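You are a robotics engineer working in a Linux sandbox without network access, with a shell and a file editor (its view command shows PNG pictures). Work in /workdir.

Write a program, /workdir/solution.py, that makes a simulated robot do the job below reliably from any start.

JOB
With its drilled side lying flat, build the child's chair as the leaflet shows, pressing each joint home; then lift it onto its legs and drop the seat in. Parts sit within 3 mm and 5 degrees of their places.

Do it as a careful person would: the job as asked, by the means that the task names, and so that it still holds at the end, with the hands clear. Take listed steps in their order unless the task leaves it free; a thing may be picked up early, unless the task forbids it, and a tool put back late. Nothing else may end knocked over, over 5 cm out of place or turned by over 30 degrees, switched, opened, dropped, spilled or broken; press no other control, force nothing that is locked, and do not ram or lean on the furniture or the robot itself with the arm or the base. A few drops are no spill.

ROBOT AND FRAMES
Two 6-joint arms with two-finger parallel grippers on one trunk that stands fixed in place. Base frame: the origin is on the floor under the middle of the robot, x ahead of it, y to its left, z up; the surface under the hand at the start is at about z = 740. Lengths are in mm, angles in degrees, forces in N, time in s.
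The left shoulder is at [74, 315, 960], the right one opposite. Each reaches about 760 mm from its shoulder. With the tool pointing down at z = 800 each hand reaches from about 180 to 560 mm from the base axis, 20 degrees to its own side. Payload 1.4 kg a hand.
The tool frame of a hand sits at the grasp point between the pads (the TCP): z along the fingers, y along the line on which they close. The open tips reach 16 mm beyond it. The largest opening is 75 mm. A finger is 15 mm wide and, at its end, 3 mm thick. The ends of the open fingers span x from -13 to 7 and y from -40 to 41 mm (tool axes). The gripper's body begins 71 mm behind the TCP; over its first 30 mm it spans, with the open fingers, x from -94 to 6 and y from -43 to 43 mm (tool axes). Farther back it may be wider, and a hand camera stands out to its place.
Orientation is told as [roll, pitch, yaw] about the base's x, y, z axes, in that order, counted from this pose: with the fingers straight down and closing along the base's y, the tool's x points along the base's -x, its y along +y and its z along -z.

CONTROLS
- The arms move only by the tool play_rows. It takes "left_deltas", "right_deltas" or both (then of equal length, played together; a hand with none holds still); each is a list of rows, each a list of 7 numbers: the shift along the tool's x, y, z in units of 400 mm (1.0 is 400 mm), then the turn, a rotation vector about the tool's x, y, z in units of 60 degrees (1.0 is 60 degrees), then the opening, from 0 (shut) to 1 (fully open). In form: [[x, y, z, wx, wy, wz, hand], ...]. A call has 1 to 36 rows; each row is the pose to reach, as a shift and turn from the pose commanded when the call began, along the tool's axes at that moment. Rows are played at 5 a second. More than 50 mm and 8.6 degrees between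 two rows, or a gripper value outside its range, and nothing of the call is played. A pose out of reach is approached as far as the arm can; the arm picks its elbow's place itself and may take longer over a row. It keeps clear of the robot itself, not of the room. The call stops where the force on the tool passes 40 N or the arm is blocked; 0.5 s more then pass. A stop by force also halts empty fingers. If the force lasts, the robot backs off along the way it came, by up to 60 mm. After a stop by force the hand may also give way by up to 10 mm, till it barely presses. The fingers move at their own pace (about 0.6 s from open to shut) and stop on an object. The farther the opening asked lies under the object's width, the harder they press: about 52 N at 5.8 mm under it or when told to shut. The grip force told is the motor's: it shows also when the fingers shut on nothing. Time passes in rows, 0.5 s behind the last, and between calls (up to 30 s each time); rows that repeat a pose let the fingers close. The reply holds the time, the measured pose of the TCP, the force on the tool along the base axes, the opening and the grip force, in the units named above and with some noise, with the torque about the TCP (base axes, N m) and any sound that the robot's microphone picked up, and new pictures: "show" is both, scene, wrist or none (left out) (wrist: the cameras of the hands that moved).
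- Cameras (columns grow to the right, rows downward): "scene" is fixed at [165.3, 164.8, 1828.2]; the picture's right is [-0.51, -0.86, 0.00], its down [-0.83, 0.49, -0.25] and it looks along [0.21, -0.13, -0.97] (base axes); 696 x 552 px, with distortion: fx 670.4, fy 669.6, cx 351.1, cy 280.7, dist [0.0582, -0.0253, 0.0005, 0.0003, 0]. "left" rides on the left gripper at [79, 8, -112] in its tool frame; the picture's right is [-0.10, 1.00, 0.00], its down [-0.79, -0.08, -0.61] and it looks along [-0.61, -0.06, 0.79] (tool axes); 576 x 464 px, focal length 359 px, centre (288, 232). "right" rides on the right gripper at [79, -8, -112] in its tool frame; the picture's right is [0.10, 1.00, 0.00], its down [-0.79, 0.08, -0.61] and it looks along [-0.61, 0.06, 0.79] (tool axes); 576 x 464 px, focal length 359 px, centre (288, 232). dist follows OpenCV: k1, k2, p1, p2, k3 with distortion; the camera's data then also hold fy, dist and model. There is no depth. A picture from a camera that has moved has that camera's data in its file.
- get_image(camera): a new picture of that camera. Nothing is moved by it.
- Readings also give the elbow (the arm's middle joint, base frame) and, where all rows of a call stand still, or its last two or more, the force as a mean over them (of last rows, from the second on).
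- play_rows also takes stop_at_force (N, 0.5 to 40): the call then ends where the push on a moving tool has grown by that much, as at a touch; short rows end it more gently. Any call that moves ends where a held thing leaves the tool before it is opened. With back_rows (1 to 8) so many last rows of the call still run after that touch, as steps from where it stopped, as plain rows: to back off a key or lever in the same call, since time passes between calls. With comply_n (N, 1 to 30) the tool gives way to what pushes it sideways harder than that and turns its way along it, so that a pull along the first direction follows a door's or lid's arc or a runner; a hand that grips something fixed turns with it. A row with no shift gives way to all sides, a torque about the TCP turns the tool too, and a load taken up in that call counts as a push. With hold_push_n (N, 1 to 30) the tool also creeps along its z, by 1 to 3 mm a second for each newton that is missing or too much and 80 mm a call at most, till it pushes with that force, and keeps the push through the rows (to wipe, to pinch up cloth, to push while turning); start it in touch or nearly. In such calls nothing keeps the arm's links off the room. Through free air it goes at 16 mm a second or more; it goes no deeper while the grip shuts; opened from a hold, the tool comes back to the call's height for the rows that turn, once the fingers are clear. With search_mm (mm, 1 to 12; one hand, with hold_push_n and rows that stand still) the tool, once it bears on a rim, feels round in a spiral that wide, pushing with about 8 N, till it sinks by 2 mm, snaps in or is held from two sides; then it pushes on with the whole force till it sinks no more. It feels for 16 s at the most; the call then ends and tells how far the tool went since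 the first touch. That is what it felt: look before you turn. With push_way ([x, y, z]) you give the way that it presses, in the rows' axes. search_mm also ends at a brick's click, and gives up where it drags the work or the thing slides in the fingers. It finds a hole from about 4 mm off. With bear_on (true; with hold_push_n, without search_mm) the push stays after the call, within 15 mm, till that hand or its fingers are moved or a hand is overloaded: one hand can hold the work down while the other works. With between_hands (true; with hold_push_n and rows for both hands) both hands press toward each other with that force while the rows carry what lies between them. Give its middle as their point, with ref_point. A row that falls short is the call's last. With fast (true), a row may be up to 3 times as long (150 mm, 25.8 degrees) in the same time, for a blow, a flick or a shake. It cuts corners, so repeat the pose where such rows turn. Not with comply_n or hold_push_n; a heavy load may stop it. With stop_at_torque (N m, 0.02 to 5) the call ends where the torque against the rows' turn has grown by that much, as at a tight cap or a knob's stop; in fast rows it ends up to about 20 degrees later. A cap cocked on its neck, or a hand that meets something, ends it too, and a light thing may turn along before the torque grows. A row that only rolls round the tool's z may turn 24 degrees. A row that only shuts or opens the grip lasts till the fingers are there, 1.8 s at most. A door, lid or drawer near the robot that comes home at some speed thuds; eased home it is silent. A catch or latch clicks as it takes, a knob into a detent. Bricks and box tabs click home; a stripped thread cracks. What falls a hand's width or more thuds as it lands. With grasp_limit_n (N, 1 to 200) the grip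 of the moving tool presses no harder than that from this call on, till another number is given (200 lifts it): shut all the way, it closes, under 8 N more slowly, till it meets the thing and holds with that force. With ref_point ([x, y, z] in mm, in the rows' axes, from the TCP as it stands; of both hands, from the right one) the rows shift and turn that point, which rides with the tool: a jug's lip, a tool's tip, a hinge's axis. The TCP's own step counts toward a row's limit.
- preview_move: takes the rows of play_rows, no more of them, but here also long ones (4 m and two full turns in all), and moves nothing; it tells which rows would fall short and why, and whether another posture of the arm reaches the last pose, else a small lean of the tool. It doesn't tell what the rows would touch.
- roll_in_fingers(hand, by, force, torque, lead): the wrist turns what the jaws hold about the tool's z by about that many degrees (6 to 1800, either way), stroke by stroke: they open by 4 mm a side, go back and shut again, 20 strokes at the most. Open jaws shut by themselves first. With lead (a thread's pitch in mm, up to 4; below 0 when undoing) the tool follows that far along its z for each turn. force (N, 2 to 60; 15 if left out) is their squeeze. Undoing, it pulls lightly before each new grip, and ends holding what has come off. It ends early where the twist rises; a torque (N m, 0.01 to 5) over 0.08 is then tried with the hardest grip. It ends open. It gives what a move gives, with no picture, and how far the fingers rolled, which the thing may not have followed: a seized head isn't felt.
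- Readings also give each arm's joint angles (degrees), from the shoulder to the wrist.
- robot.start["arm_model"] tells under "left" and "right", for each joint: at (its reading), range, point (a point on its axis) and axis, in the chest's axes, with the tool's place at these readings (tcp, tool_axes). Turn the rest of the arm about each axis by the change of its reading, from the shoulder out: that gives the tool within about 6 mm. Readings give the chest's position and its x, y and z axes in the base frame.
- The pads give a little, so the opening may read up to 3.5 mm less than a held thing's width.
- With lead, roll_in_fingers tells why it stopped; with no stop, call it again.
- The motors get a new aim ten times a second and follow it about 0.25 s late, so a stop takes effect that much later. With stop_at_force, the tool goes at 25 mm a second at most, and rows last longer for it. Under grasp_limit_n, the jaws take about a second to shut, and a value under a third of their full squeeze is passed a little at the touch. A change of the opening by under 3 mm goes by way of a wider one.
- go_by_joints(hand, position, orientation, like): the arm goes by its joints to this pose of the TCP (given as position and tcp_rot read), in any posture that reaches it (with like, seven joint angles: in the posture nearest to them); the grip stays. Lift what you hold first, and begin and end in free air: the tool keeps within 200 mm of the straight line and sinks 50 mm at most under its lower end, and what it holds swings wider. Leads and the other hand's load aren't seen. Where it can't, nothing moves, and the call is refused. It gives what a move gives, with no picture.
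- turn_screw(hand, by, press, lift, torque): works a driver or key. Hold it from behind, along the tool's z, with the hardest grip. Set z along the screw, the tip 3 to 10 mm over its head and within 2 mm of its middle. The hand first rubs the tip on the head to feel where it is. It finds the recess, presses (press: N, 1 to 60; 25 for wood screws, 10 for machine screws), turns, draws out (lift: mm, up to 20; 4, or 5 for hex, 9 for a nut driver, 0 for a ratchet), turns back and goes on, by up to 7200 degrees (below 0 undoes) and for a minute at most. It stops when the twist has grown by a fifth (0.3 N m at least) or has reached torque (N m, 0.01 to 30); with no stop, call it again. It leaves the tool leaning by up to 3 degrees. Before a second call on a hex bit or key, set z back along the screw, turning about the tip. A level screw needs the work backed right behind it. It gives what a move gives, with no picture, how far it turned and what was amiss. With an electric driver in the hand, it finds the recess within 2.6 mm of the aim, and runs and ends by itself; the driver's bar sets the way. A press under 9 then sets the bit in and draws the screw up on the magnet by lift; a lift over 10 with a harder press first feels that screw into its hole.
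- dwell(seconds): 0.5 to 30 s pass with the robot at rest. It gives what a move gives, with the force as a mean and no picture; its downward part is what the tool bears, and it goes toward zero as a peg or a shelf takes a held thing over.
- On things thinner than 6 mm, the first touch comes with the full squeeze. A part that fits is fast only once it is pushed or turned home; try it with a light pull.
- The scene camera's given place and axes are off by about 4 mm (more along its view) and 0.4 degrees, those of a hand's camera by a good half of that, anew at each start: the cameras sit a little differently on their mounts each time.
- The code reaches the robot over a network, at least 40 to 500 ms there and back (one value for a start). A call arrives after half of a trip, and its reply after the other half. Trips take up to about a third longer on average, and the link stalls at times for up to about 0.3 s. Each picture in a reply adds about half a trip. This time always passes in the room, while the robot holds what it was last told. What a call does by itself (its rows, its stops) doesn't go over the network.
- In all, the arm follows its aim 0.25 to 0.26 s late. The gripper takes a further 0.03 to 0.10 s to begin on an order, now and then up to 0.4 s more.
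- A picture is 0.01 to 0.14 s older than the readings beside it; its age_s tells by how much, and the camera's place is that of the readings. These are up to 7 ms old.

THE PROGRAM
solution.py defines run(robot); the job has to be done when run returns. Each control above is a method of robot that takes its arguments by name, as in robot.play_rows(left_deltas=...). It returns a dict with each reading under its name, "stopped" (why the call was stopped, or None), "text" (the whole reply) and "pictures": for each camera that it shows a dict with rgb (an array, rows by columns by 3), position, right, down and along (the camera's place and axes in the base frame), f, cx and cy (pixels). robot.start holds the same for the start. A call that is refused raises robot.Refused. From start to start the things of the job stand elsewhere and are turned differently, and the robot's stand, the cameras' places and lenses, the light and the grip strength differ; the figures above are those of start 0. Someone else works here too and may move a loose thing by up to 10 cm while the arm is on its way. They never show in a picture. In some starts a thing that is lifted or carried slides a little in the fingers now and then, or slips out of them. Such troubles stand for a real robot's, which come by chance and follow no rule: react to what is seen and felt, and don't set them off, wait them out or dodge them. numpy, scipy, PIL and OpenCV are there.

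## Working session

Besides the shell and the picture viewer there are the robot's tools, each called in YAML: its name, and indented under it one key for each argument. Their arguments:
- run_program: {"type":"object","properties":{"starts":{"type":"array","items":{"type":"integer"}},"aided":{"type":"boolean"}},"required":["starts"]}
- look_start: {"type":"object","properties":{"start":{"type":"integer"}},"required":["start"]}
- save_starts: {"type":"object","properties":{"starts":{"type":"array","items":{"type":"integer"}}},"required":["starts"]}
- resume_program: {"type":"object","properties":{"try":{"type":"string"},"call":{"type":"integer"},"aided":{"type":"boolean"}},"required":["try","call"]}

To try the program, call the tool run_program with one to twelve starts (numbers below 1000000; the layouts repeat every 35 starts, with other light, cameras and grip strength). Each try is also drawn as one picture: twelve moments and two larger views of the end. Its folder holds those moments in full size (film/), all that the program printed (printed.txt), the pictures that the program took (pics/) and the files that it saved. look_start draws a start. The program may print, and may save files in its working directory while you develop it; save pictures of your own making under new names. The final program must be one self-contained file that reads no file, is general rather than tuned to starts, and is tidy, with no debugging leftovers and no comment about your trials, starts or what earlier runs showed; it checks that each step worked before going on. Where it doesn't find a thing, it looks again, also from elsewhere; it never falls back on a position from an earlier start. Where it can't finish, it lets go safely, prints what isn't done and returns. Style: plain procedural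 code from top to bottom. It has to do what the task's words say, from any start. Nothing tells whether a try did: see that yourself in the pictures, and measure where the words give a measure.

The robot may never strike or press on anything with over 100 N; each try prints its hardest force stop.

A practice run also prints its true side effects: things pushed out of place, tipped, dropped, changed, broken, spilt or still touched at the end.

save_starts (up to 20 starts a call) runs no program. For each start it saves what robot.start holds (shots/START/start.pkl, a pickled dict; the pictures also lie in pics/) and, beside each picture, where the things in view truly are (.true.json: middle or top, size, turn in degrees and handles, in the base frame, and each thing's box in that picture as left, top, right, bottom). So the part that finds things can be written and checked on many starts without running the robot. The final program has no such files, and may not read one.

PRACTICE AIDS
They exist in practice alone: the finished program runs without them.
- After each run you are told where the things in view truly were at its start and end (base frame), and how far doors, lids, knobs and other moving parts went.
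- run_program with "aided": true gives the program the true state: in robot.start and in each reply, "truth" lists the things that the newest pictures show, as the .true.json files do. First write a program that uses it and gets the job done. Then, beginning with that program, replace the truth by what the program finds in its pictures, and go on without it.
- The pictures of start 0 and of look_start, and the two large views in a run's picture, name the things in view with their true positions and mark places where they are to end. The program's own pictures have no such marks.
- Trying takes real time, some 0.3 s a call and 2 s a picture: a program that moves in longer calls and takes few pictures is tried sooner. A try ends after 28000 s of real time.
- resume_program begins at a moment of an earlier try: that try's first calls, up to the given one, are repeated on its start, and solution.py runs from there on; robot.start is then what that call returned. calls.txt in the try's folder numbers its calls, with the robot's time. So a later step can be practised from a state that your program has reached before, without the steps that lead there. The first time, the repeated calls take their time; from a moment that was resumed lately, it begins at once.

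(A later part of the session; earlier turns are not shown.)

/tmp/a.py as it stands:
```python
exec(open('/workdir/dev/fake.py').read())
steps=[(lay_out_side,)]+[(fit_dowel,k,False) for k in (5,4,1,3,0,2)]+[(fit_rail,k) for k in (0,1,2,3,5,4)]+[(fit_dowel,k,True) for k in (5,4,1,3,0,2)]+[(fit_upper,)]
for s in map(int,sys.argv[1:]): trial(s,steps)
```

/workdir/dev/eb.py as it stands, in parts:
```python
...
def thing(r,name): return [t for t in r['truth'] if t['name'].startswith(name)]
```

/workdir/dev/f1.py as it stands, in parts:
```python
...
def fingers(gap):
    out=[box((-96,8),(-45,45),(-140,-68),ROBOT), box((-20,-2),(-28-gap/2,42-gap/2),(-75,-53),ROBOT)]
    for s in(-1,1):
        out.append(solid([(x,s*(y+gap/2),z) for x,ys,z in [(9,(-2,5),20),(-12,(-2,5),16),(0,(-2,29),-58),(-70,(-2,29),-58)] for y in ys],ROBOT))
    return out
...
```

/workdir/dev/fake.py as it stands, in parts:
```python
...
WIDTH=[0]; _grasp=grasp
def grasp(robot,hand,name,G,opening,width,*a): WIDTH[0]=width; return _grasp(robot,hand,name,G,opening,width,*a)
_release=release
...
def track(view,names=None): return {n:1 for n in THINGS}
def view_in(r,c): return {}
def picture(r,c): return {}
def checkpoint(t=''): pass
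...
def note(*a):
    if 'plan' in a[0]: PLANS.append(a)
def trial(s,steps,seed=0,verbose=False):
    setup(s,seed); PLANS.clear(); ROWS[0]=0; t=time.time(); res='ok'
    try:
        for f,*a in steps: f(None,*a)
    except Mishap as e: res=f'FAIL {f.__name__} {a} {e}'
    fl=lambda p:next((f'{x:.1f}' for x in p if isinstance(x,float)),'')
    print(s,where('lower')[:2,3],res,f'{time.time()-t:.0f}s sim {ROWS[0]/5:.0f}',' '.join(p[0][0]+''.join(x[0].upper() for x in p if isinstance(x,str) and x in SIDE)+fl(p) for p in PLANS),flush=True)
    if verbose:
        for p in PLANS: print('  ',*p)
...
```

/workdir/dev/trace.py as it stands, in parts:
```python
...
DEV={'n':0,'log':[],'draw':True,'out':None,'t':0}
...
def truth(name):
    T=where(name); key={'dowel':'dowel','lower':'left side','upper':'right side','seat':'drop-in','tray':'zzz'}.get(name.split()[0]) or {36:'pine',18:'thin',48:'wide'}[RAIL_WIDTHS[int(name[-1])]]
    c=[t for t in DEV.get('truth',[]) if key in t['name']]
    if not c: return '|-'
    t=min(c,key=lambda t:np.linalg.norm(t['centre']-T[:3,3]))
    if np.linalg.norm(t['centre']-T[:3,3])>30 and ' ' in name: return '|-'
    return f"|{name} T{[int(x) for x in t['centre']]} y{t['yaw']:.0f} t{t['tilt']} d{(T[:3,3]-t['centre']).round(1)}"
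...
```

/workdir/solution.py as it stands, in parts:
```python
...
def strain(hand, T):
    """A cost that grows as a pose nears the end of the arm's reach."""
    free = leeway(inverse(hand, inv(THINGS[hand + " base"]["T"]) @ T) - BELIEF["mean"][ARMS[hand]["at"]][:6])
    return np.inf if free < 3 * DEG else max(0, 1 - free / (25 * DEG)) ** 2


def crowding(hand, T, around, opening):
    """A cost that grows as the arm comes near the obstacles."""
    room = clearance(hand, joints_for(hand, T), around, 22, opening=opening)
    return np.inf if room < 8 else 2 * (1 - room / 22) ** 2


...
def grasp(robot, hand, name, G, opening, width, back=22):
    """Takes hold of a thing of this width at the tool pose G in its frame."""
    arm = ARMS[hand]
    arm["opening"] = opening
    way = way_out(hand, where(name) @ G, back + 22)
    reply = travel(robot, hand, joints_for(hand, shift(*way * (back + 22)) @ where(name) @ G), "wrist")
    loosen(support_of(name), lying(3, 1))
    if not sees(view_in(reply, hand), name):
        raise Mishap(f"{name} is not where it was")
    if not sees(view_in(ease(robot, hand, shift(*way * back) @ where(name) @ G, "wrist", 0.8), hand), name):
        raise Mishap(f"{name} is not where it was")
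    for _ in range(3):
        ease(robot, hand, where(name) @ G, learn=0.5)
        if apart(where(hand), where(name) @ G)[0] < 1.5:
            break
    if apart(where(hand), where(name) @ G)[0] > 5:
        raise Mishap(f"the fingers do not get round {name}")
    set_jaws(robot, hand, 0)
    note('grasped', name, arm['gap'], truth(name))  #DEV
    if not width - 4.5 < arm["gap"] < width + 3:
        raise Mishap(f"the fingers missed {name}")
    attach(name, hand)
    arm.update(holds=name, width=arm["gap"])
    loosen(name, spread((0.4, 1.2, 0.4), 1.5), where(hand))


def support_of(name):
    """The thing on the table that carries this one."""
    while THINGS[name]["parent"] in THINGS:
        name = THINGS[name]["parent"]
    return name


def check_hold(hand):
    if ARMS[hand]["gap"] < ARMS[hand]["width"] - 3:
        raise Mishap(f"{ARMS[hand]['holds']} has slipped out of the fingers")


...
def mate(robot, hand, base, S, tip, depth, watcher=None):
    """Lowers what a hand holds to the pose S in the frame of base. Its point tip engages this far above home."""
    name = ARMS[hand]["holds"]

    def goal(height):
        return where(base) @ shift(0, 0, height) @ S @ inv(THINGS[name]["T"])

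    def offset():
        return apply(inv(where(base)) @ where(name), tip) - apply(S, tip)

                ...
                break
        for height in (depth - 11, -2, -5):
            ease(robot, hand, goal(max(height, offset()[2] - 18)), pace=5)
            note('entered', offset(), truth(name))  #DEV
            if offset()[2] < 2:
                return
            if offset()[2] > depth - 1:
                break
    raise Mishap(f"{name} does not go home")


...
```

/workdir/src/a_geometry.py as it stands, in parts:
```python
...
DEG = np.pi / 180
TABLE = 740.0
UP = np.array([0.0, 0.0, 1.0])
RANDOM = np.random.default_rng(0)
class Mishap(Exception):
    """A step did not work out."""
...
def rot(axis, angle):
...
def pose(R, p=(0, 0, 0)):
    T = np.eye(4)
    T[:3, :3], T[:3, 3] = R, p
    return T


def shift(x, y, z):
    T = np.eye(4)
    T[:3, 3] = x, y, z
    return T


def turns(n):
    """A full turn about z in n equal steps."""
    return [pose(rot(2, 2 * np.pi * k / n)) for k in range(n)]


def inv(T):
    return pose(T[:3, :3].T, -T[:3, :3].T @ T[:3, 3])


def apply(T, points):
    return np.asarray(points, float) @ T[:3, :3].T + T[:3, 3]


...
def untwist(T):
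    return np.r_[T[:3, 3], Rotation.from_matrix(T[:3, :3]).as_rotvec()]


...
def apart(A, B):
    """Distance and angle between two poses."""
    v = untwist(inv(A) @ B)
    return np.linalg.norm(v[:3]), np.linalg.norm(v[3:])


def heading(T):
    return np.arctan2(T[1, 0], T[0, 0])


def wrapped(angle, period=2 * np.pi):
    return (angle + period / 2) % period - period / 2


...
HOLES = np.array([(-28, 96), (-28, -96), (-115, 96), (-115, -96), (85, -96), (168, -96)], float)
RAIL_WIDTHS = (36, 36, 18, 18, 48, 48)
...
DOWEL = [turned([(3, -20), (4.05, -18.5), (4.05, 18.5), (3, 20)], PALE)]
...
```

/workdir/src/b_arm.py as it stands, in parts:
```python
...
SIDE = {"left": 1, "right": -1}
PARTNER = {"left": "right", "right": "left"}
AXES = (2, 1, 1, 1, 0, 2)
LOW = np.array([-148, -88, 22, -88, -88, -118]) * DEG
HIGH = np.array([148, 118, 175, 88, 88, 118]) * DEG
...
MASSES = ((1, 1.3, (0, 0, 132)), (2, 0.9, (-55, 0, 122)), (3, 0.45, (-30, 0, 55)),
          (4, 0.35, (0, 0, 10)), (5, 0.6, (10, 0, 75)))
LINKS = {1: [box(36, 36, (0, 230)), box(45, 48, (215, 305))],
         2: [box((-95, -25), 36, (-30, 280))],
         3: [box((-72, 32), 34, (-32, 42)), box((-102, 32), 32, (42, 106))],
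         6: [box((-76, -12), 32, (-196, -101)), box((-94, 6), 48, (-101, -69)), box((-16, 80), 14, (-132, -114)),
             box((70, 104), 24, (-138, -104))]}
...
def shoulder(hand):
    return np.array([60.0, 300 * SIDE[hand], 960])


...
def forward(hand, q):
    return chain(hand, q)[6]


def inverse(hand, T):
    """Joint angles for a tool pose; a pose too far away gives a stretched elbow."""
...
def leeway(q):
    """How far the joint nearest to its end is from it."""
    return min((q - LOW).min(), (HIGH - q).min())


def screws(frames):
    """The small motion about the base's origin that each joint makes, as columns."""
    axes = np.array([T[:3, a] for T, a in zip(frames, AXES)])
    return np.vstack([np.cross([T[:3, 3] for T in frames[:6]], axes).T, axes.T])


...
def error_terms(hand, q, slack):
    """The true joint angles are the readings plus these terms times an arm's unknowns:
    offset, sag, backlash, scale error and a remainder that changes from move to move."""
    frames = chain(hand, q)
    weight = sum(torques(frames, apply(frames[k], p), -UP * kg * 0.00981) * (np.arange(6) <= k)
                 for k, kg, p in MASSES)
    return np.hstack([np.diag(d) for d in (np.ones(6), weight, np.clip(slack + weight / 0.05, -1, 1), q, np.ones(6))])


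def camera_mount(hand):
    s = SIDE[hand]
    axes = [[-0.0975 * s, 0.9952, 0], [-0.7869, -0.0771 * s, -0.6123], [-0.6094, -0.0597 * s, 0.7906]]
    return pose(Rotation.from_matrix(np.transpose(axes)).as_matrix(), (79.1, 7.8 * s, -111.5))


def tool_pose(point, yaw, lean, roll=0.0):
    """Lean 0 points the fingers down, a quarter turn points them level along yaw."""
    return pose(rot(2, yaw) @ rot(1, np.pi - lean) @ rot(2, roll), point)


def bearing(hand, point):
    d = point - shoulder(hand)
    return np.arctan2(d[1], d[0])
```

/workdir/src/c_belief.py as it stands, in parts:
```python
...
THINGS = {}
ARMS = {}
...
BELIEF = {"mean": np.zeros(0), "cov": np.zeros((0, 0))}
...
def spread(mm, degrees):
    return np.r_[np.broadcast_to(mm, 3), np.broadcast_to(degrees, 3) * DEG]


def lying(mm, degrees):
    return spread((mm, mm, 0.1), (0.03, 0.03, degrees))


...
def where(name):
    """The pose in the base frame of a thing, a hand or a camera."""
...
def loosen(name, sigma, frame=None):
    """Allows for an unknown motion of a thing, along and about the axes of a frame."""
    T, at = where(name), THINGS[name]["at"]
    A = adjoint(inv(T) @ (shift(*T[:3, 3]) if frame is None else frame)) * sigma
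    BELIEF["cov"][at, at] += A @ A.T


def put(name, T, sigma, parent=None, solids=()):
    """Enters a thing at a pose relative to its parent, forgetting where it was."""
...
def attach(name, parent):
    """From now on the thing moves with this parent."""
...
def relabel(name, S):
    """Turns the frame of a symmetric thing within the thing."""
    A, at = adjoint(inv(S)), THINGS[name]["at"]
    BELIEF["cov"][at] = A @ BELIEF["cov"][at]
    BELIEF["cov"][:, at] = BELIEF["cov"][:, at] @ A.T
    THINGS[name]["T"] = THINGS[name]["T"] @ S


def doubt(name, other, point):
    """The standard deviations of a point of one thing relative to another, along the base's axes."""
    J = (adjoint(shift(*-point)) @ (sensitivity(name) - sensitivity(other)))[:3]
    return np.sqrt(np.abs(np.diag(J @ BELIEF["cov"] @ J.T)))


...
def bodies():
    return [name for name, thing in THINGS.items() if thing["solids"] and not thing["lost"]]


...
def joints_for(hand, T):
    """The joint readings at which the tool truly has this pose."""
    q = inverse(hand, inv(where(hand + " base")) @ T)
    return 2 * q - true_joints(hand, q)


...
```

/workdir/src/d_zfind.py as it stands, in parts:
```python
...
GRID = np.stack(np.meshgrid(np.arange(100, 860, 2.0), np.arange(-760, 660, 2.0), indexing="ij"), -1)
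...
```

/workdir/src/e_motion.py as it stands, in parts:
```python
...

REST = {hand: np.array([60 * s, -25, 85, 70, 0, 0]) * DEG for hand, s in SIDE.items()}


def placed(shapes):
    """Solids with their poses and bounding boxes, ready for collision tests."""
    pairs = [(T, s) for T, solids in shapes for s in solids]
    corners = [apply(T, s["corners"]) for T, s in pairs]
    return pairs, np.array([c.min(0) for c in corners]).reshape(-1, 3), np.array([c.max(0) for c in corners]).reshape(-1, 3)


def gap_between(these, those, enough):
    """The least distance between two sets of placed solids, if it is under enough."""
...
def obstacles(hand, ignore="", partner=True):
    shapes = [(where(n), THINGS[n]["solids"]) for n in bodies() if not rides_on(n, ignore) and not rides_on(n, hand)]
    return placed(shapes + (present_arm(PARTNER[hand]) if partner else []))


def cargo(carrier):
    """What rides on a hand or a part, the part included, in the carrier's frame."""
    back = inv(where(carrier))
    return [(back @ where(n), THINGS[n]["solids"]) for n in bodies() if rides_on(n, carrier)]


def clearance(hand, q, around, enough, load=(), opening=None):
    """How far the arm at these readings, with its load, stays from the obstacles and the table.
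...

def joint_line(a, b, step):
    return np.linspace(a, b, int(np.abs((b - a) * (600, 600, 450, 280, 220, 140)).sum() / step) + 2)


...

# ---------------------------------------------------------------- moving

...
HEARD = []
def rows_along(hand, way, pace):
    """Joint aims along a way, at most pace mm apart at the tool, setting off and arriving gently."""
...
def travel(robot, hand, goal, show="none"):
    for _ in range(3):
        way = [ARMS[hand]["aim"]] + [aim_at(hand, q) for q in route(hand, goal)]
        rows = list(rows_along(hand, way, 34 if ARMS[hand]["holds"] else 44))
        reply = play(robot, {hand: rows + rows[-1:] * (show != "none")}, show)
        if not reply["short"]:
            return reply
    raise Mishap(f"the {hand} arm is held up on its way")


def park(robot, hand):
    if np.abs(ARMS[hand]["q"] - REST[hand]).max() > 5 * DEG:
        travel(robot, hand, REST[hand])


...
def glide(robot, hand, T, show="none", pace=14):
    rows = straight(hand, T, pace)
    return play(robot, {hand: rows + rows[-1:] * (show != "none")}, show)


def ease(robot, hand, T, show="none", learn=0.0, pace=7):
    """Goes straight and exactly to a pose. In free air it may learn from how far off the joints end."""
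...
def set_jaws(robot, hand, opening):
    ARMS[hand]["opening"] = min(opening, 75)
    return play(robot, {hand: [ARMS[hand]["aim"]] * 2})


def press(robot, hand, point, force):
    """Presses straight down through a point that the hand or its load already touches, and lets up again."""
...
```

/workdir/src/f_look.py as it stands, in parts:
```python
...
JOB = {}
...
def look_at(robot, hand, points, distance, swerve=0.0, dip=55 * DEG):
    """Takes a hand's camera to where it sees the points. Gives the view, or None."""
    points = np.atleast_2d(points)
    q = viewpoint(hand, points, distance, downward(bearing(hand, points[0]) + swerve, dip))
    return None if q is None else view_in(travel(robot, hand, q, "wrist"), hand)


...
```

```bash
cd /workdir; python3 - <<'E'
p='/workdir/src/b_arm.py'; s=open(p).read()
s=s.replace('''    axes = np.array([T[:3, a] for T, a in zip(frames, AXES)])
    return np.vstack([np.cross([T[:3, 3] for T in frames[:6]], axes).T, axes.T])
''','''    frames = np.array(frames[:6])
    axes, points = frames[np.arange(6), :3, AXES].T, frames[:, :3, 3].T
    return np.vstack([points[[1, 2, 0]] * axes[[2, 0, 1]] - points[[2, 0, 1]] * axes[[1, 2, 0]], axes])
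''')
i=s.index('    weight = sum(torques'); j=s.index('def camera_mount')
s=s[:i]+'''    motions, weight = screws(frames), np.zeros(6)
    for k, kg, centre in MASSES:
        x, y, _ = apply(frames[k], centre)
        weight[:k + 1] += kg * 0.00981 * np.dot((-1, -y, x), motions[2:5, :k + 1])
    return np.tile(np.eye(6), 5) * np.concatenate([np.ones(6), weight, np.clip(slack + weight / 0.05, -1, 1), q, np.ones(6)])


'''+s[j:]
open(p,'w').write(s)

p='/workdir/src/e_motion.py'; s=open(p).read()
i=s.index('def joint_line'); j=s.index('# ---------------------------------------------------------------- moving')
s=s[:i]+'''def sweep(a, b):
    """About how far the hand moves between two sets of joint angles."""
    return np.linalg.norm((b - a) * LEVERS, axis=-1)


def joint_line(a, b, step):
    return np.linspace(a, b, int(sweep(a, b) / step) + 2)


def connect(start, goal, free, hints, rounds):
    """Grows random trees of free joint angles from both ends till they meet. Gives the way, or None."""
    trees = [[[start]], [[goal]]]

    def grow(tree, target):
        way = tree[np.argmin(sweep(np.array([way[-1] for way in tree]), target))]
        for q in joint_line(way[-1], target, 20)[1:]:
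            if not free(q):
                return way, False
            way = way + [q]
            tree.append(way)
        return way, True

    for k in range(rounds):
        mine, other = trees[k % 2], trees[1 - k % 2]
        target = mine[RANDOM.integers(len(mine))][-1] + RANDOM.normal(size=6) * RANDOM.choice((25, 80, 200)) / LEVERS
        size = len(mine)
        way, _ = grow(mine, np.clip(hints[k] if k < len(hints) else target, LOW + DEG, HIGH - DEG))
        if len(mine) > size:
            back, met = grow(other, way[-1])
            if met:
                return (way + back[-2::-1])[::1 - 2 * (k % 2)]
    return None


def route(hand, goal):
    """Joint angles to pass through, so that the arm and its load get to the goal without touching."""
    start, around, load = np.clip(ARMS[hand]["q"], LOW, HIGH), obstacles(hand), cargo(hand)
    opening = max(ARMS[hand]["gap"], ARMS[hand]["opening"])
    ends = [(q, clearance(hand, q, around, 30, load, opening)) for q in (start, goal)]
    if ends[1][1] < 0:
        raise Mishap(f"the {hand} arm has no room where it is to go")

    def free(q):
        need = min([margin] + [room - 2 + margin / 200 * sweep(q, end) for end, room in ends])
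        return need <= 0 or clearance(hand, q, around, max(need, 8), load, opening) >= need

    hints = [inverse(hand, shift(0, 0, height) @ forward(hand, q)) for height in (50, 120, 220) for q in (start, goal)]
    for margin, rounds in ((28, 250), (20, 500), (14, 1500)):
        way = connect(start, goal, free, [goal, start] + hints + [REST[hand]] * 2, rounds)
        if way:
            corners = [0]
            while corners[-1] < len(way) - 1:
                i = corners[-1]
                leaps = np.unique(np.geomspace(1, len(way) - 1 - i, 9).round().astype(int))[::-1]
                corners.append(next(i + n for n in leaps if n == 1 or all(map(free, RANDOM.permutation(joint_line(way[i], way[i + n], 20))))))
            return [way[i] for i in corners[1:]]
    raise Mishap(f"the {hand} arm finds no free way")


'''+s[j:]
s=s.replace('''for hand, s in SIDE.items()}
''','''for hand, s in SIDE.items()}
LEVERS = np.array([550, 550, 450, 300, 250, 170])
''',1)
s=s.replace('''        rows = list(rows_along(hand, way, 34 if ARMS[hand]["holds"] else 44))
''','''        rows = [q for leg in zip(way, way[1:]) for q in rows_along(hand, leg, 34 if ARMS[hand]["holds"] else 44)]
''')
open(p,'w').write(s)
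E
cat > src/g_handle.py <<'E'
# ---------------------------------------------------------------- choosing a grasp

WOOD = 5.4e-6
SPARE = 17
NO_PLAN = {"cost": np.inf}


def cheapest_first(options):
    return sorted((option for option in options if option[0] < np.inf), key=lambda option: option[0])


def strain(hand, T):
    """A cost that grows as a pose nears the end of the arm's reach."""
    free = leeway(inverse(hand, inv(THINGS[hand + " base"]["T"]) @ T) - BELIEF["mean"][ARMS[hand]["at"]][:6])
    return np.inf if free < 3 * DEG else max(0, 1 - free / (25 * DEG)) ** 2


def crowding(hand, T, around, opening):
    """A cost that grows as the arm comes near the obstacles."""
    room = clearance(hand, joints_for(hand, T), around, 22, opening=opening)
    return np.inf if room < 8 else 2 * (1 - room / 22) ** 2


def exits(T):
    """Directions in which open fingers may leave a grasp: back along the tool, or more upward."""
    ways = np.array([up * UP - (1 - up) * T[:3, 2] for up in (0, 0.3, 0.6, 1)])
    return ways / np.linalg.norm(ways, axis=1)[:, None]


def way_out(hand, T, distance):
    around, options = obstacles(hand, partner=False), []
    for k, way in enumerate(exits(T)):
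        poses = [shift(*way * s) @ T for s in np.linspace(0, distance, 5)[1:]]
        costs = [min(strain(hand, P) + 4 * crowding(hand, P, around, ARMS[hand]["opening"]), 20) for P in poses]
        options.append((0.1 * k + np.mean(costs), way))
    return cheapest_first(options)[0][1]


def choose(hands, name, grasps, stations, rise):
    """The best way to hold a thing at each of several stations and to raise it there. A grasp is a cost,
    a tool pose in the thing's frame and a width; a station lists costs and poses that would do for the thing."""
    options, load = [], placed(cargo(name))
    for hand, (cost, G, width) in itertools.product(hands, grasps):
        ranked = []
        for station in stations:
            reached = []
            for c, T in cheapest_first((c + strain(hand, T @ G), T) for c, T in station):
                away = (shift(*way * 50) @ T @ G for way in exits(T @ G))
                tools = [T @ G, shift(0, 0, rise) @ T @ G, next((P for P in away if strain(hand, P) < 1), None)]
                reached.append((np.inf if tools[2] is None else c + strain(hand, tools[1]), T, tools))
            ranked.append(cheapest_first(reached))
            if not ranked[-1]:
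                break
        else:
            if gap_between(placed([(G, LINKS[6])]), load, 8) >= 8:
                options.append((cost + sum(poses[0][0] for poses in ranked), ranked,
                                {"name": name, "cost": cost, "hand": hand, "G": G, "width": width, "poses": []}))
    best, around = NO_PLAN, {hand: obstacles(hand, name, False) for hand in hands}
    for bound, ranked, plan in cheapest_first(options):
        for poses in ranked:
            bound -= poses[0][0]
            least, chosen = best["cost"] - bound, None
            for cost, T, tools in poses:
                for P, share in zip(tools, (1, 0.5, 0.5)):
                    if cost < least:
                        cost += share * crowding(plan["hand"], P, around[plan["hand"]], plan["width"] + SPARE)
                if cost < least:
                    least, chosen = cost, T
            if chosen is None:
                break
            bound += least
            plan["poses"].append(chosen)
        else:
            best = dict(plan, cost=bound)
    return best


def heft(carrier):
    """The centre of mass and the weight of the wood that rides on a hand or a part."""
    pieces = [(apply(T, s["middle"]), np.ptp(s["corners"], axis=0).prod() * WOOD) for T, solids in cargo(carrier) for s in solids]
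    centres, weights = zip(*pieces)
    return np.average(centres, axis=0, weights=weights), sum(weights)


def free_spots(name, spots, gap):
    """Those of the poses at which a thing rests safely on the table, this far from all else and with nothing over it."""
    around, load, centre = obstacles("right", name, False), cargo(name), heft(name)[0]
    ring = np.array([S[:2, 0] * 50 for S in turns(8)])
    for T in spots:
        cells = np.clip((apply(T, centre)[:2] + ring - GRID[0, 0]) / 2, 0, np.array(GRID.shape[:2]) - 1).astype(int)
        if JOB["table"][tuple(cells.T)].all() and all(
                gap_between(placed([(shift(0, 0, z) @ T @ S, s) for S, s in load]), around, gap) >= gap for z in (0, 45)):
            yield T


# ---------------------------------------------------------------- handling


def sees(view, name):
    return track(view).get(name, 0) >= 0.5


def support_of(name):
    """The thing on the table that carries this one."""
    while THINGS[name]["parent"] in THINGS:
        name = THINGS[name]["parent"]
    return name


def grasp(robot, plan):
    """Takes hold of a thing as planned. Gives the hand."""
    if plan is NO_PLAN:
        raise Mishap("no arm gets at the part")
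    name, hand, G, width = (plan[key] for key in ("name", "hand", "G", "width"))
    note('plan', name, hand, float(plan["cost"]), G[:3, 2], G[:3, 3], *[(joints_for(hand, T @ G) / DEG).round() for T in plan["poses"]])  #DEV
    arm = ARMS[hand]
    park(robot, PARTNER[hand])
    arm["opening"] = min(width + SPARE, 75)
    way = way_out(hand, where(name) @ G, 50)
    reply = travel(robot, hand, joints_for(hand, shift(*way * 50) @ where(name) @ G), "wrist")
    loosen(support_of(name), lying(3, 1))
    if not sees(view_in(reply, hand), name):
        raise Mishap(f"{name} is not where it was")
    if not sees(view_in(ease(robot, hand, shift(*way * min(3 * width, 38)) @ where(name) @ G, "wrist", 0.8), hand), name):
        raise Mishap(f"{name} is not where it was")
    for _ in range(3):
        ease(robot, hand, where(name) @ G, learn=0.4)
        if apart(where(hand), where(name) @ G)[0] < 1.2 + width / 20:
            break
    if apart(where(hand), where(name) @ G)[0] > 5:
        raise Mishap(f"the fingers do not get round {name}")
    set_jaws(robot, hand, 0)
    note('grasped', name, arm['gap'], truth(name))  #DEV
    if not width - 4.5 < arm["gap"] < width + 3:
        raise Mishap(f"the fingers missed {name}")
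    attach(name, hand)
    arm.update({"holds": name, "width": arm["gap"], "empty bias": arm["bias"]})
    loosen(name, spread((0.4, 1.2, 0.4), 1.5), where(hand))
    return hand


def check_hold(hand):
    if ARMS[hand]["gap"] < ARMS[hand]["width"] - 3:
        raise Mishap(f"{ARMS[hand]['holds']} has slipped out of the fingers")


def lift(robot, hand, height):
    """Raises what a hand holds, drawing it out first if something overhangs it, and sees how it sits in the fingers."""
    name = ARMS[hand]["holds"]
    ARMS[hand]["burden"] = heft(hand)
    if name.startswith("rail"):
        draws = [shift(-s, 0, 2) for s in range(0, 80, 8)]
        clear = next(free_spots(name, [D @ where(name) for D in draws], 5), where(name))
        if apart(clear, where(name))[0] > 5:
            ease(robot, hand, clear @ inv(THINGS[name]["T"]))
    reply = glide(robot, hand, shift(0, 0, height) @ where(hand), "wrist", 8)
    check_hold(hand)
    track(view_in(reply, hand))
    note('lifted', truth(name), where(hand)[:3, 3], ARMS[hand]['force'], ARMS[hand]['burden'])  #DEV


def release(robot, hand, onto):
    """Lets go of a thing that now rests on another, or on the table, and draws back."""
    arm = ARMS[hand]
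    name, heavy = arm["holds"], arm["burden"][1] > 0.3
    attach(name, onto)
    arm.update(holds=None, burden=(np.zeros(3), 0.0), bias=arm["empty bias"])
    if heavy:
        ease(robot, hand, where(hand))
    set_jaws(robot, hand, arm["width"] + SPARE + 1)
    loosen(name, spread(1, 1))
    return glide(robot, hand, shift(*way_out(hand, where(hand), 50) * 50) @ where(hand), "wrist", 9)


def mate(robot, hand, base, S, tip, depth, watcher=None):
    """Lowers what a hand holds to the pose S in the frame of base. Its point tip engages this far above home."""
    name = ARMS[hand]["holds"]

    def goal(height):
        return where(base) @ shift(0, 0, height) @ S @ inv(THINGS[name]["T"])

    def offset():
        return apply(inv(where(base)) @ where(name), tip) - apply(S, tip)

    def look(reply):
        check_hold(hand)
        shares = track(view_in(reply, hand))
        if watcher:
            shares = track(picture(robot, watcher))
        note('look', offset(), doubt(name, base, apply(where(name), tip)), shares.get(name), shares.get(base), truth(name), truth(base))  #DEV

    reply = travel(robot, hand, joints_for(hand, goal(depth + 22)), "wrist")
    loosen(name, spread(0.5, 1), where(hand))
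    loosen(support_of(base), lying(3, 1))
    if watcher:
        track(view_in(reply, hand))
        point = apply(where(base) @ S, tip)
        look_at(robot, watcher, point + np.outer((depth + 2, depth + 10, depth + 18), UP), 190, dip=35 * DEG)
    look(reply)
    for attempt in range(4):
        for _ in range(4):
            look(ease(robot, hand, goal(depth + 5), "wrist", 0.7))
            if np.hypot(*offset()[:2]) < 0.9:
                break
        for height in (depth - 11, -2, -5):
            ease(robot, hand, goal(max(height, offset()[2] - 18)), pace=5)
            note('entered', offset(), truth(name))  #DEV
            if offset()[2] < 2:
                return
            if offset()[2] > depth - 1:
                break
    raise Mishap(f"{name} does not go home")


def set_down(robot, hand, T):
    """Lays what a hand holds on the table at the pose T."""
    name = ARMS[hand]["holds"]
    travel(robot, hand, joints_for(hand, shift(0, 0, 40) @ T @ inv(THINGS[name]["T"])))
    track(view_in(ease(robot, hand, shift(0, 0, 25) @ T @ inv(THINGS[name]["T"]), "wrist", 0.7), hand))
    check_hold(hand)
    ease(robot, hand, T @ inv(THINGS[name]["T"]))
    reply = release(robot, hand, None)
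    put(name, T, lying(3, 1.5))
    if not sees(view_in(reply, hand), name):
        raise Mishap(f"{name} is not where it was laid")


def carry(robot, plan, T):
    hand = grasp(robot, plan)
    lift(robot, hand, 45)
    set_down(robot, hand, T)


E
cat > src/h_build.py <<'E'
# ---------------------------------------------------------------- the drilled side


def frame_grasps():
    """Grasps from above, across the pale rail or a leg of a side frame, about where it balances."""
    spots = [(abs(y + 23) / 30, (-28, y, 1), np.pi / 2, 36) for y in (-38, -23, -8)] + [(0.5, (-44, y, 1), 0, 28) for y in (-96, 96)]
    return [(cost + abs(lean) / 150, tool_pose(point, yaw + flip, lean * DEG) @ shift(0, 0, -10), width)
            for cost, point, yaw, width in spots for flip in (0, np.pi) for lean in range(-50, 51, 10)]


def awkwardness(T):
    """Nothing if the arms reach all joints of a side frame at this pose."""
    far = np.linalg.norm((apply(T, (*HOLES[5], 0)) - shoulder("right"))[:2])
    near = max(380, JOB["edge"] + 140)
    return max(0, far - 555) / 30 + max(0, near - T[0, 3]) / 12 + max(0, T[0, 3] - 430) / 20 + max(0, abs(heading(T)) / DEG - 8) / 6


def lay_out_side(robot):
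    """Brings the drilled side, feet first, to where the arms reach all its holes."""
    while awkwardness(where("lower")) > 0.5:
        now = where("lower")
        spots = [pose(rot(2, yaw * DEG), (x, now[1, 3] + y, TABLE + 9))
                 for x in range(380, 441, 12) for y in range(-48, 49, 8) for yaw in (0, 3, -3, 7, -7, 12, -12, 18, -18, 25, -25)]
        spots = list(free_spots("lower", [T for T in spots if awkwardness(T) < awkwardness(now) - 0.4], 9))
        station = [(awkwardness(T) + abs(heading(T)) + cost, T)
                   for cost, some in ((0, free_spots("lower", spots, 20)), (0.4, spots)) for T in some]
        plan = choose(SIDE, "lower", frame_grasps(), [[(0, now)], station], 45)
        if plan is NO_PLAN:
            return
        carry(robot, plan, plan["poses"][1])


# ---------------------------------------------------------------- dowels


def rail_place(k):
    return shift(*HOLES[k], 119)


def unsettle(name):
    """Allows for the play of a standing rail, and for the frame under it having slid."""
    if name != "lower":
        S = rail_place(int(name[-1])) @ pose(rot(2, heading(THINGS[name]["T"])))
        put(name, S, spread((0.6, 0.6, 0.5), (0.2, 0.2, 3)), "lower")
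    loosen("lower", lying(2.5, 0.8))


def socket(k, top):
    """The part that has a hole, a dowel's pose in it, and its depth."""
    return (f"rail {k}", shift(0, 0, 104), 26) if top else ("lower", shift(*HOLES[k], 15), 14)


def dowel_in(hole):
    base, S, _ = hole
    return next((name for name in bodies() if THINGS[name]["solids"] is DOWEL and THINGS[name]["parent"] == base
                 and apart(THINGS[name]["T"], S)[0] < 20), None)


def plan_dowel(name, source, hole):
    grasps = [(abs(lean - 25) / 60, tool_pose((0, 0, 18), 0, lean * DEG) @ shift(0, 0, -8), 8) for lean in range(-5, 66, 10)]
    plans = []
    for hand in SIDE:
        stations = [[(0.3 * abs(wrapped(heading(T @ S) - bearing(hand, T[:3, 3]))), T @ S) for S in turns(24)]
                    for T in (source, where(hole[0]) @ hole[1])]
        plans.append(choose([hand], name, grasps, stations, 48))
    return min(plans, key=lambda plan: plan["cost"])


def move_dowel(robot, name, hole):
    base, _, depth = hole
    plan = plan_dowel(name, where(name), hole)
    if plan is NO_PLAN:
        raise Mishap(f"no arm can take {name} to its hole")
    relabel(name, inv(where(name)) @ plan["poses"][0])
    S = inv(where(base)) @ plan["poses"][1]
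    hand = grasp(robot, plan)
    lift(robot, hand, 45)
    mate(robot, hand, base, S, (0, 0, -20), depth)
    press(robot, hand, where(name)[:3, 3], 8)
    reply = release(robot, hand, base)
    put(name, S, spread(0.3, 0.5), base)
    loosen("lower", lying(2.5, 0.8))
    shares = track(view_in(reply, hand))
    note('placed', shares.get(name), truth(name), truth('lower'))  #DEV


def fit_dowel(robot, k, top):
    """Puts a dowel in a hole; one that no arm can take there goes by way of another hole."""
    hole = socket(k, top)
    name = min((n for n in bodies() if THINGS[n]["parent"] == "tray"), key=lambda n: where(n)[0, 3] + where(n)[1, 3] / 10)
    direct = plan_dowel(name, where(name), hole)["cost"]
    if direct > 1.8:
        stops = [socket(j, top) for j in range(6) if j != k and not dowel_in(socket(j, top))]
        relays = cheapest_first((max(plan_dowel(name, where(name), stop)["cost"],
                                     plan_dowel(name, where(stop[0]) @ stop[1], hole)["cost"]), stop) for stop in stops)
        if relays and relays[0][0] < direct - 0.6:
            move_dowel(robot, name, relays[0][1])
    move_dowel(robot, name, hole)


# ---------------------------------------------------------------- rails


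def rail_grasps(name, heights, leans):
    """Grasps across a lying rail. The leans are those of the tool once the rail stands."""
    half = THINGS[name]["solids"][0]["corners"].max(0)
    flat = int(abs(where(name)[2, 1]) > 0.7)
    return [(abs(z) / 400, turns(4)[flat] @ tool_pose((min(0, half[flat] - 20), 0, z), 0, lean * DEG, roll), 2 * half[1 - flat])
            for z in heights for lean in leans for roll in (0, np.pi)]


def either_way(T, cost=0.0):
    return [(cost, T @ S) for S in turns(2)]


def plan_squaring(k, T):
    grasps = [(abs(lean) / 100 + 0.1 * (n % 2), tool_pose((0, 0, 102), n * np.pi / 2, lean * DEG), (18, RAIL_WIDTHS[k])[n % 2])
              for n in range(4) for lean in range(-60, 71, 10)]
    ends = [(0.2 * apart(end, T)[1], end) for _, end in either_way(where("lower") @ rail_place(k))]
    return choose(SIDE, f"rail {k}", grasps, [[(0, T)], ends], 0)


def plan_standing(k, sources):
    grasps = rail_grasps(f"rail {k}", (-60, -30, 0, 30, 60, 90), range(35, 116, 10))
    stands = [where("lower") @ rail_place(k) @ S for S in turns(24)[:12]]
    stands = cheapest_first(option for T in stands for option in either_way(T, plan_squaring(k, T)["cost"]))
    return choose(SIDE, f"rail {k}", grasps, [stands, sources], 50)


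def plan_laying(name, spot):
    grasps = [(cost, S @ G, width) for cost, G, width in rail_grasps(name, (-50, 0, 50), range(60, 121, 15)) for S in turns(2)
              if (where(name) @ S)[2, :3] @ G[:3, 2] < 0]
    return choose(SIDE, name, grasps, [[(0, spot)], [(0, where(name))]], 45)


def lay_handier(robot, k, cost_now):
    """Lays a rail where it can be taken up more easily, if there is such a place."""
    name = f"rail {k}"
    now = where(name)
    spots = (pose(rot(2, yaw) @ now[:3, :3], (x, y, now[2, 3]))
             for x, y, yaw in RANDOM.uniform((250, -600, -np.pi), (650, 400, np.pi), (4000, 3)))
    layings = ((plan_laying(name, spot), spot) for spot in free_spots(name, spots, 18))
    layings = list(itertools.islice((pair for pair in layings if pair[0] is not NO_PLAN), 50))
    least = min((plan["cost"] for plan, _ in layings), default=0)
    then = plan_standing(k, [option for plan, spot in layings for option in either_way(spot, 0.5 * (plan["cost"] - least))])
    if then["cost"] < cost_now - 0.8:
        carry(robot, *min(layings, key=lambda pair: apart(pair[1], then["poses"][1])[0]))


def stand_rail(robot, k):
    name = f"rail {k}"
    plan = plan_standing(k, either_way(where(name)))
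    if plan["cost"] > 2.6:
        lay_handier(robot, k, plan["cost"])
        plan = plan_standing(k, either_way(where(name)))
    if plan is NO_PLAN:
        raise Mishap(f"no arm can take {name} to its dowel")
    relabel(name, inv(where(name)) @ plan["poses"][1])
    S = inv(where("lower")) @ plan["poses"][0]
    hand = grasp(robot, plan)
    lift(robot, hand, 50)
    mate(robot, hand, "lower", shift(0, 0, 1) @ S, (0, 0, -110), 25, PARTNER[hand])
    reply = release(robot, hand, "lower")
    unsettle(name)
    track(view_in(reply, hand))
    shares = track(picture(robot, PARTNER[hand]))
    note('placed', shares.get(name), untwist(inv(S) @ THINGS[name]["T"]) / spread(1, 1), truth(name), truth('lower'))  #DEV


def square_rail(robot, k):
    """Takes a standing rail by its top, turns it in line with the leg and presses it home."""
    name = f"rail {k}"
    plan, back = plan_squaring(k, where(name)), inv(where("lower"))
    HEARD.clear()
    hand = grasp(robot, plan)
    S = back @ plan["poses"][1]
    for _ in range(3):
        reply = ease(robot, hand, where("lower") @ S @ inv(THINGS[name]["T"]), "wrist", pace=10)
        loosen("lower", lying(1.5, 0.5))
        track(view_in(reply, hand))
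        note('twisted', untwist(inv(where("lower") @ S) @ where(name)) / spread(1, 1), truth(name), truth('lower'))  #DEV
        if abs(heading(inv(where("lower") @ S) @ where(name))) < 1.2 * DEG:
            break
    for force in (12, 20, 28):
        press(robot, hand, where(name)[:3, 3], force)
        if "snap" in HEARD:
            break
    reply = release(robot, hand, "lower")
    unsettle(name)
    shares = track(view_in(reply, hand))
    note('squared', shares.get(name), untwist(inv(S) @ THINGS[name]["T"]) / spread(1, 1), truth(name), truth('lower'))  #DEV


def fit_rail(robot, k):
    stand_rail(robot, k)
    square_rail(robot, k)


# ---------------------------------------------------------------- the second side

UPPER_PLACE = shift(0, 0, 238)


def fit_upper(robot):
    hand = grasp(robot, choose(SIDE, "upper", frame_grasps(), [[(0, where("upper"))], [(0, where("lower") @ UPPER_PLACE)]], 36))
    lift(robot, hand, 50)
    checkpoint('upper held')  #DEV
    mate(robot, hand, "lower", shift(0, 0, 1) @ UPPER_PLACE, (*HOLES[1], -9), 13, PARTNER[hand])
    checkpoint('upper on')  #DEV
    reply = release(robot, hand, "lower")
    track(view_in(reply, hand))


E
python3 - <<'E'
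p='/workdir/dev/fake.py'; s=open(p).read()
s=s.replace("def grasp(robot,hand,name,G,opening,width,*a): WIDTH[0]=width; return _grasp(robot,hand,name,G,opening,width,*a)","def grasp(robot,plan,*a): WIDTH[0]=plan.get('width'); return _grasp(robot,plan,*a)")
s=s.replace("p[0][0]+''","p[1][0]+''")
open(p,'w').write(s)
E
rm /tmp/sim/route*; timeout 570 python3 /tmp/a.py 0 11 21 30 24 & timeout 570 python3 /tmp/a.py 16 31 34 5 15; wait
```

```text
16 [392.  40.] ok 49s sim 1034 lL1.1 dL0.4 dL0.2 dL0.2 dL0.3 dL0.2 dL0.4 rR0.9 rL0.2 rR0.9 rL0.4 rR1.0 rR0.7 rL0.1 rR1.2 rL0.5 rR2.0 rR1.1 rR1.6 rL1.1 dL1.7 dL1.2 dL1.1 dL1.0 dL1.0 dL1.0 uL1.4
0 [404. -13.] ok 81s sim 1183 lR1.0 dL0.6 dL0.4 dL0.2 dL0.1 dL0.2 dL0.2 rR2.1 rL0.4 rR1.0 rR0.7 rR0.2 rR1.0 rR0.8 rL0.2 rR1.3 rR0.8 rR0.2 rR0.4 rR0.8 rR0.5 rR0.4 rR0.8 rR0.5 dL0.8 dR1.7 dL1.4 dL1.1 dL1.0 dL0.9 dL0.8 uL1.2
31 [ 404. -127.] ok 65s sim 1185 lR1.0 dR0.6 dL1.0 dL0.3 dL0.2 dL0.2 dL0.2 rR1.1 rL0.4 rR1.0 rR0.5 rR1.0 rR1.0 rR0.3 rR1.1 rR0.4 rR0.4 rR0.6 rR0.4 rR1.0 rR0.7 dL1.1 dR1.4 dL1.1 dR1.4 dL1.6 dL1.1 dL1.1 dL1.0 uR1.7
11 [375.  37.] ok 66s sim 1083 dL0.4 dL0.2 dL0.2 dL0.2 dL0.2 dL0.3 rL2.4 rL0.5 rL1.4 rR0.4 rL1.9 rL0.5 rR1.0 rR0.8 rR0.2 rR0.7 rR0.8 rR0.5 rR0.4 rR0.7 rR0.5 dL1.9 dL1.2 dL1.1 dL0.9 dL0.9 dL0.9 uL1.1
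34 [ 417. -138.] ok 49s sim 1120 dR0.5 dR0.6 dL0.5 dL0.3 dL0.2 dL0.1 rR1.2 rL0.4 rR1.1 rR0.5 rR1.3 rR1.0 rR0.3 rR1.1 rR0.4 rR1.1 rR0.5 rR1.4 rR1.2 dL1.1 dR1.6 dL1.3 dR1.4 dL1.8 dL1.7 dL1.1 dL0.9 uL1.8
21 [380.  70.] ok 66s sim 1122 lR1.2 dL0.4 dL0.2 dL0.2 dL0.3 dL0.3 dL0.3 rL1.5 rL0.6 rR1.0 rR0.7 rR0.2 rL2.1 rL0.6 rR1.9 rR0.5 rR0.5 rR0.8 rR0.5 rR0.4 rR0.7 rR0.5 dL1.6 dL1.1 dL1.0 dL0.9 dL0.9 dL1.0 uL1.3
5 [383. -93.] ok 70s sim 1143 dR0.5 dL0.5 dL0.4 dL0.2 dL0.2 dL0.3 rR1.4 rL0.5 rR1.0 rR0.8 rR0.2 rR1.0 rR0.8 rR0.2 rR1.6 rR0.5 rR0.5 rR0.7 rR0.4 rR0.4 rR0.8 rR0.3 dL1.4 dR1.4 dL1.8 dL1.3 dL1.1 dL0.9 dL0.8 uL1.7
30 [ 416. -132.] FAIL fit_upper [] no arm gets at the part 37s sim 1013 lR1.0 dR0.6 dR0.4 dL0.4 dL0.3 dL0.2 dL0.2 rR2.2 rL0.5 rR1.3 rR0.5 rR2.2 rR1.3 rR0.5 rR1.5 rR0.5 rR1.7 rR0.4 rR1.5 rR1.2 dR1.1 dR1.3 dR1.3 dL1.3 dL1.1 dL1.0
15 [428. -83.] ok 50s sim 1210 lR1.1 dL0.2 dR0.2 dL0.6 dL0.4 dL0.2 dL0.2 dL0.2 rR0.9 rL0.3 rR1.3 rR0.8 rR1.0 rL0.3 rR1.1 rR0.5 rR0.4 rR0.8 rR0.5 rR2.1 rR1.1 dL1.2 dR1.6 dL1.1 dR1.5 dL1.8 dL1.2 dL1.1 dL1.0 uL1.5
24 [380.   7.] ok 76s sim 1166 lL3.1 dL0.5 dL0.1 dL0.2 dL0.2 dL0.2 dL0.3 rR1.3 rL0.4 rR1.0 rR0.7 rR0.2 rR1.0 rR0.8 rL0.2 rR1.0 rR0.8 rR0.2 rR0.4 rR0.8 rR0.5 rR0.4 rR0.8 rR0.5 dL1.8 dL1.3 dL1.1 dL0.9 dL0.9 dL0.9 uL1.0
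```

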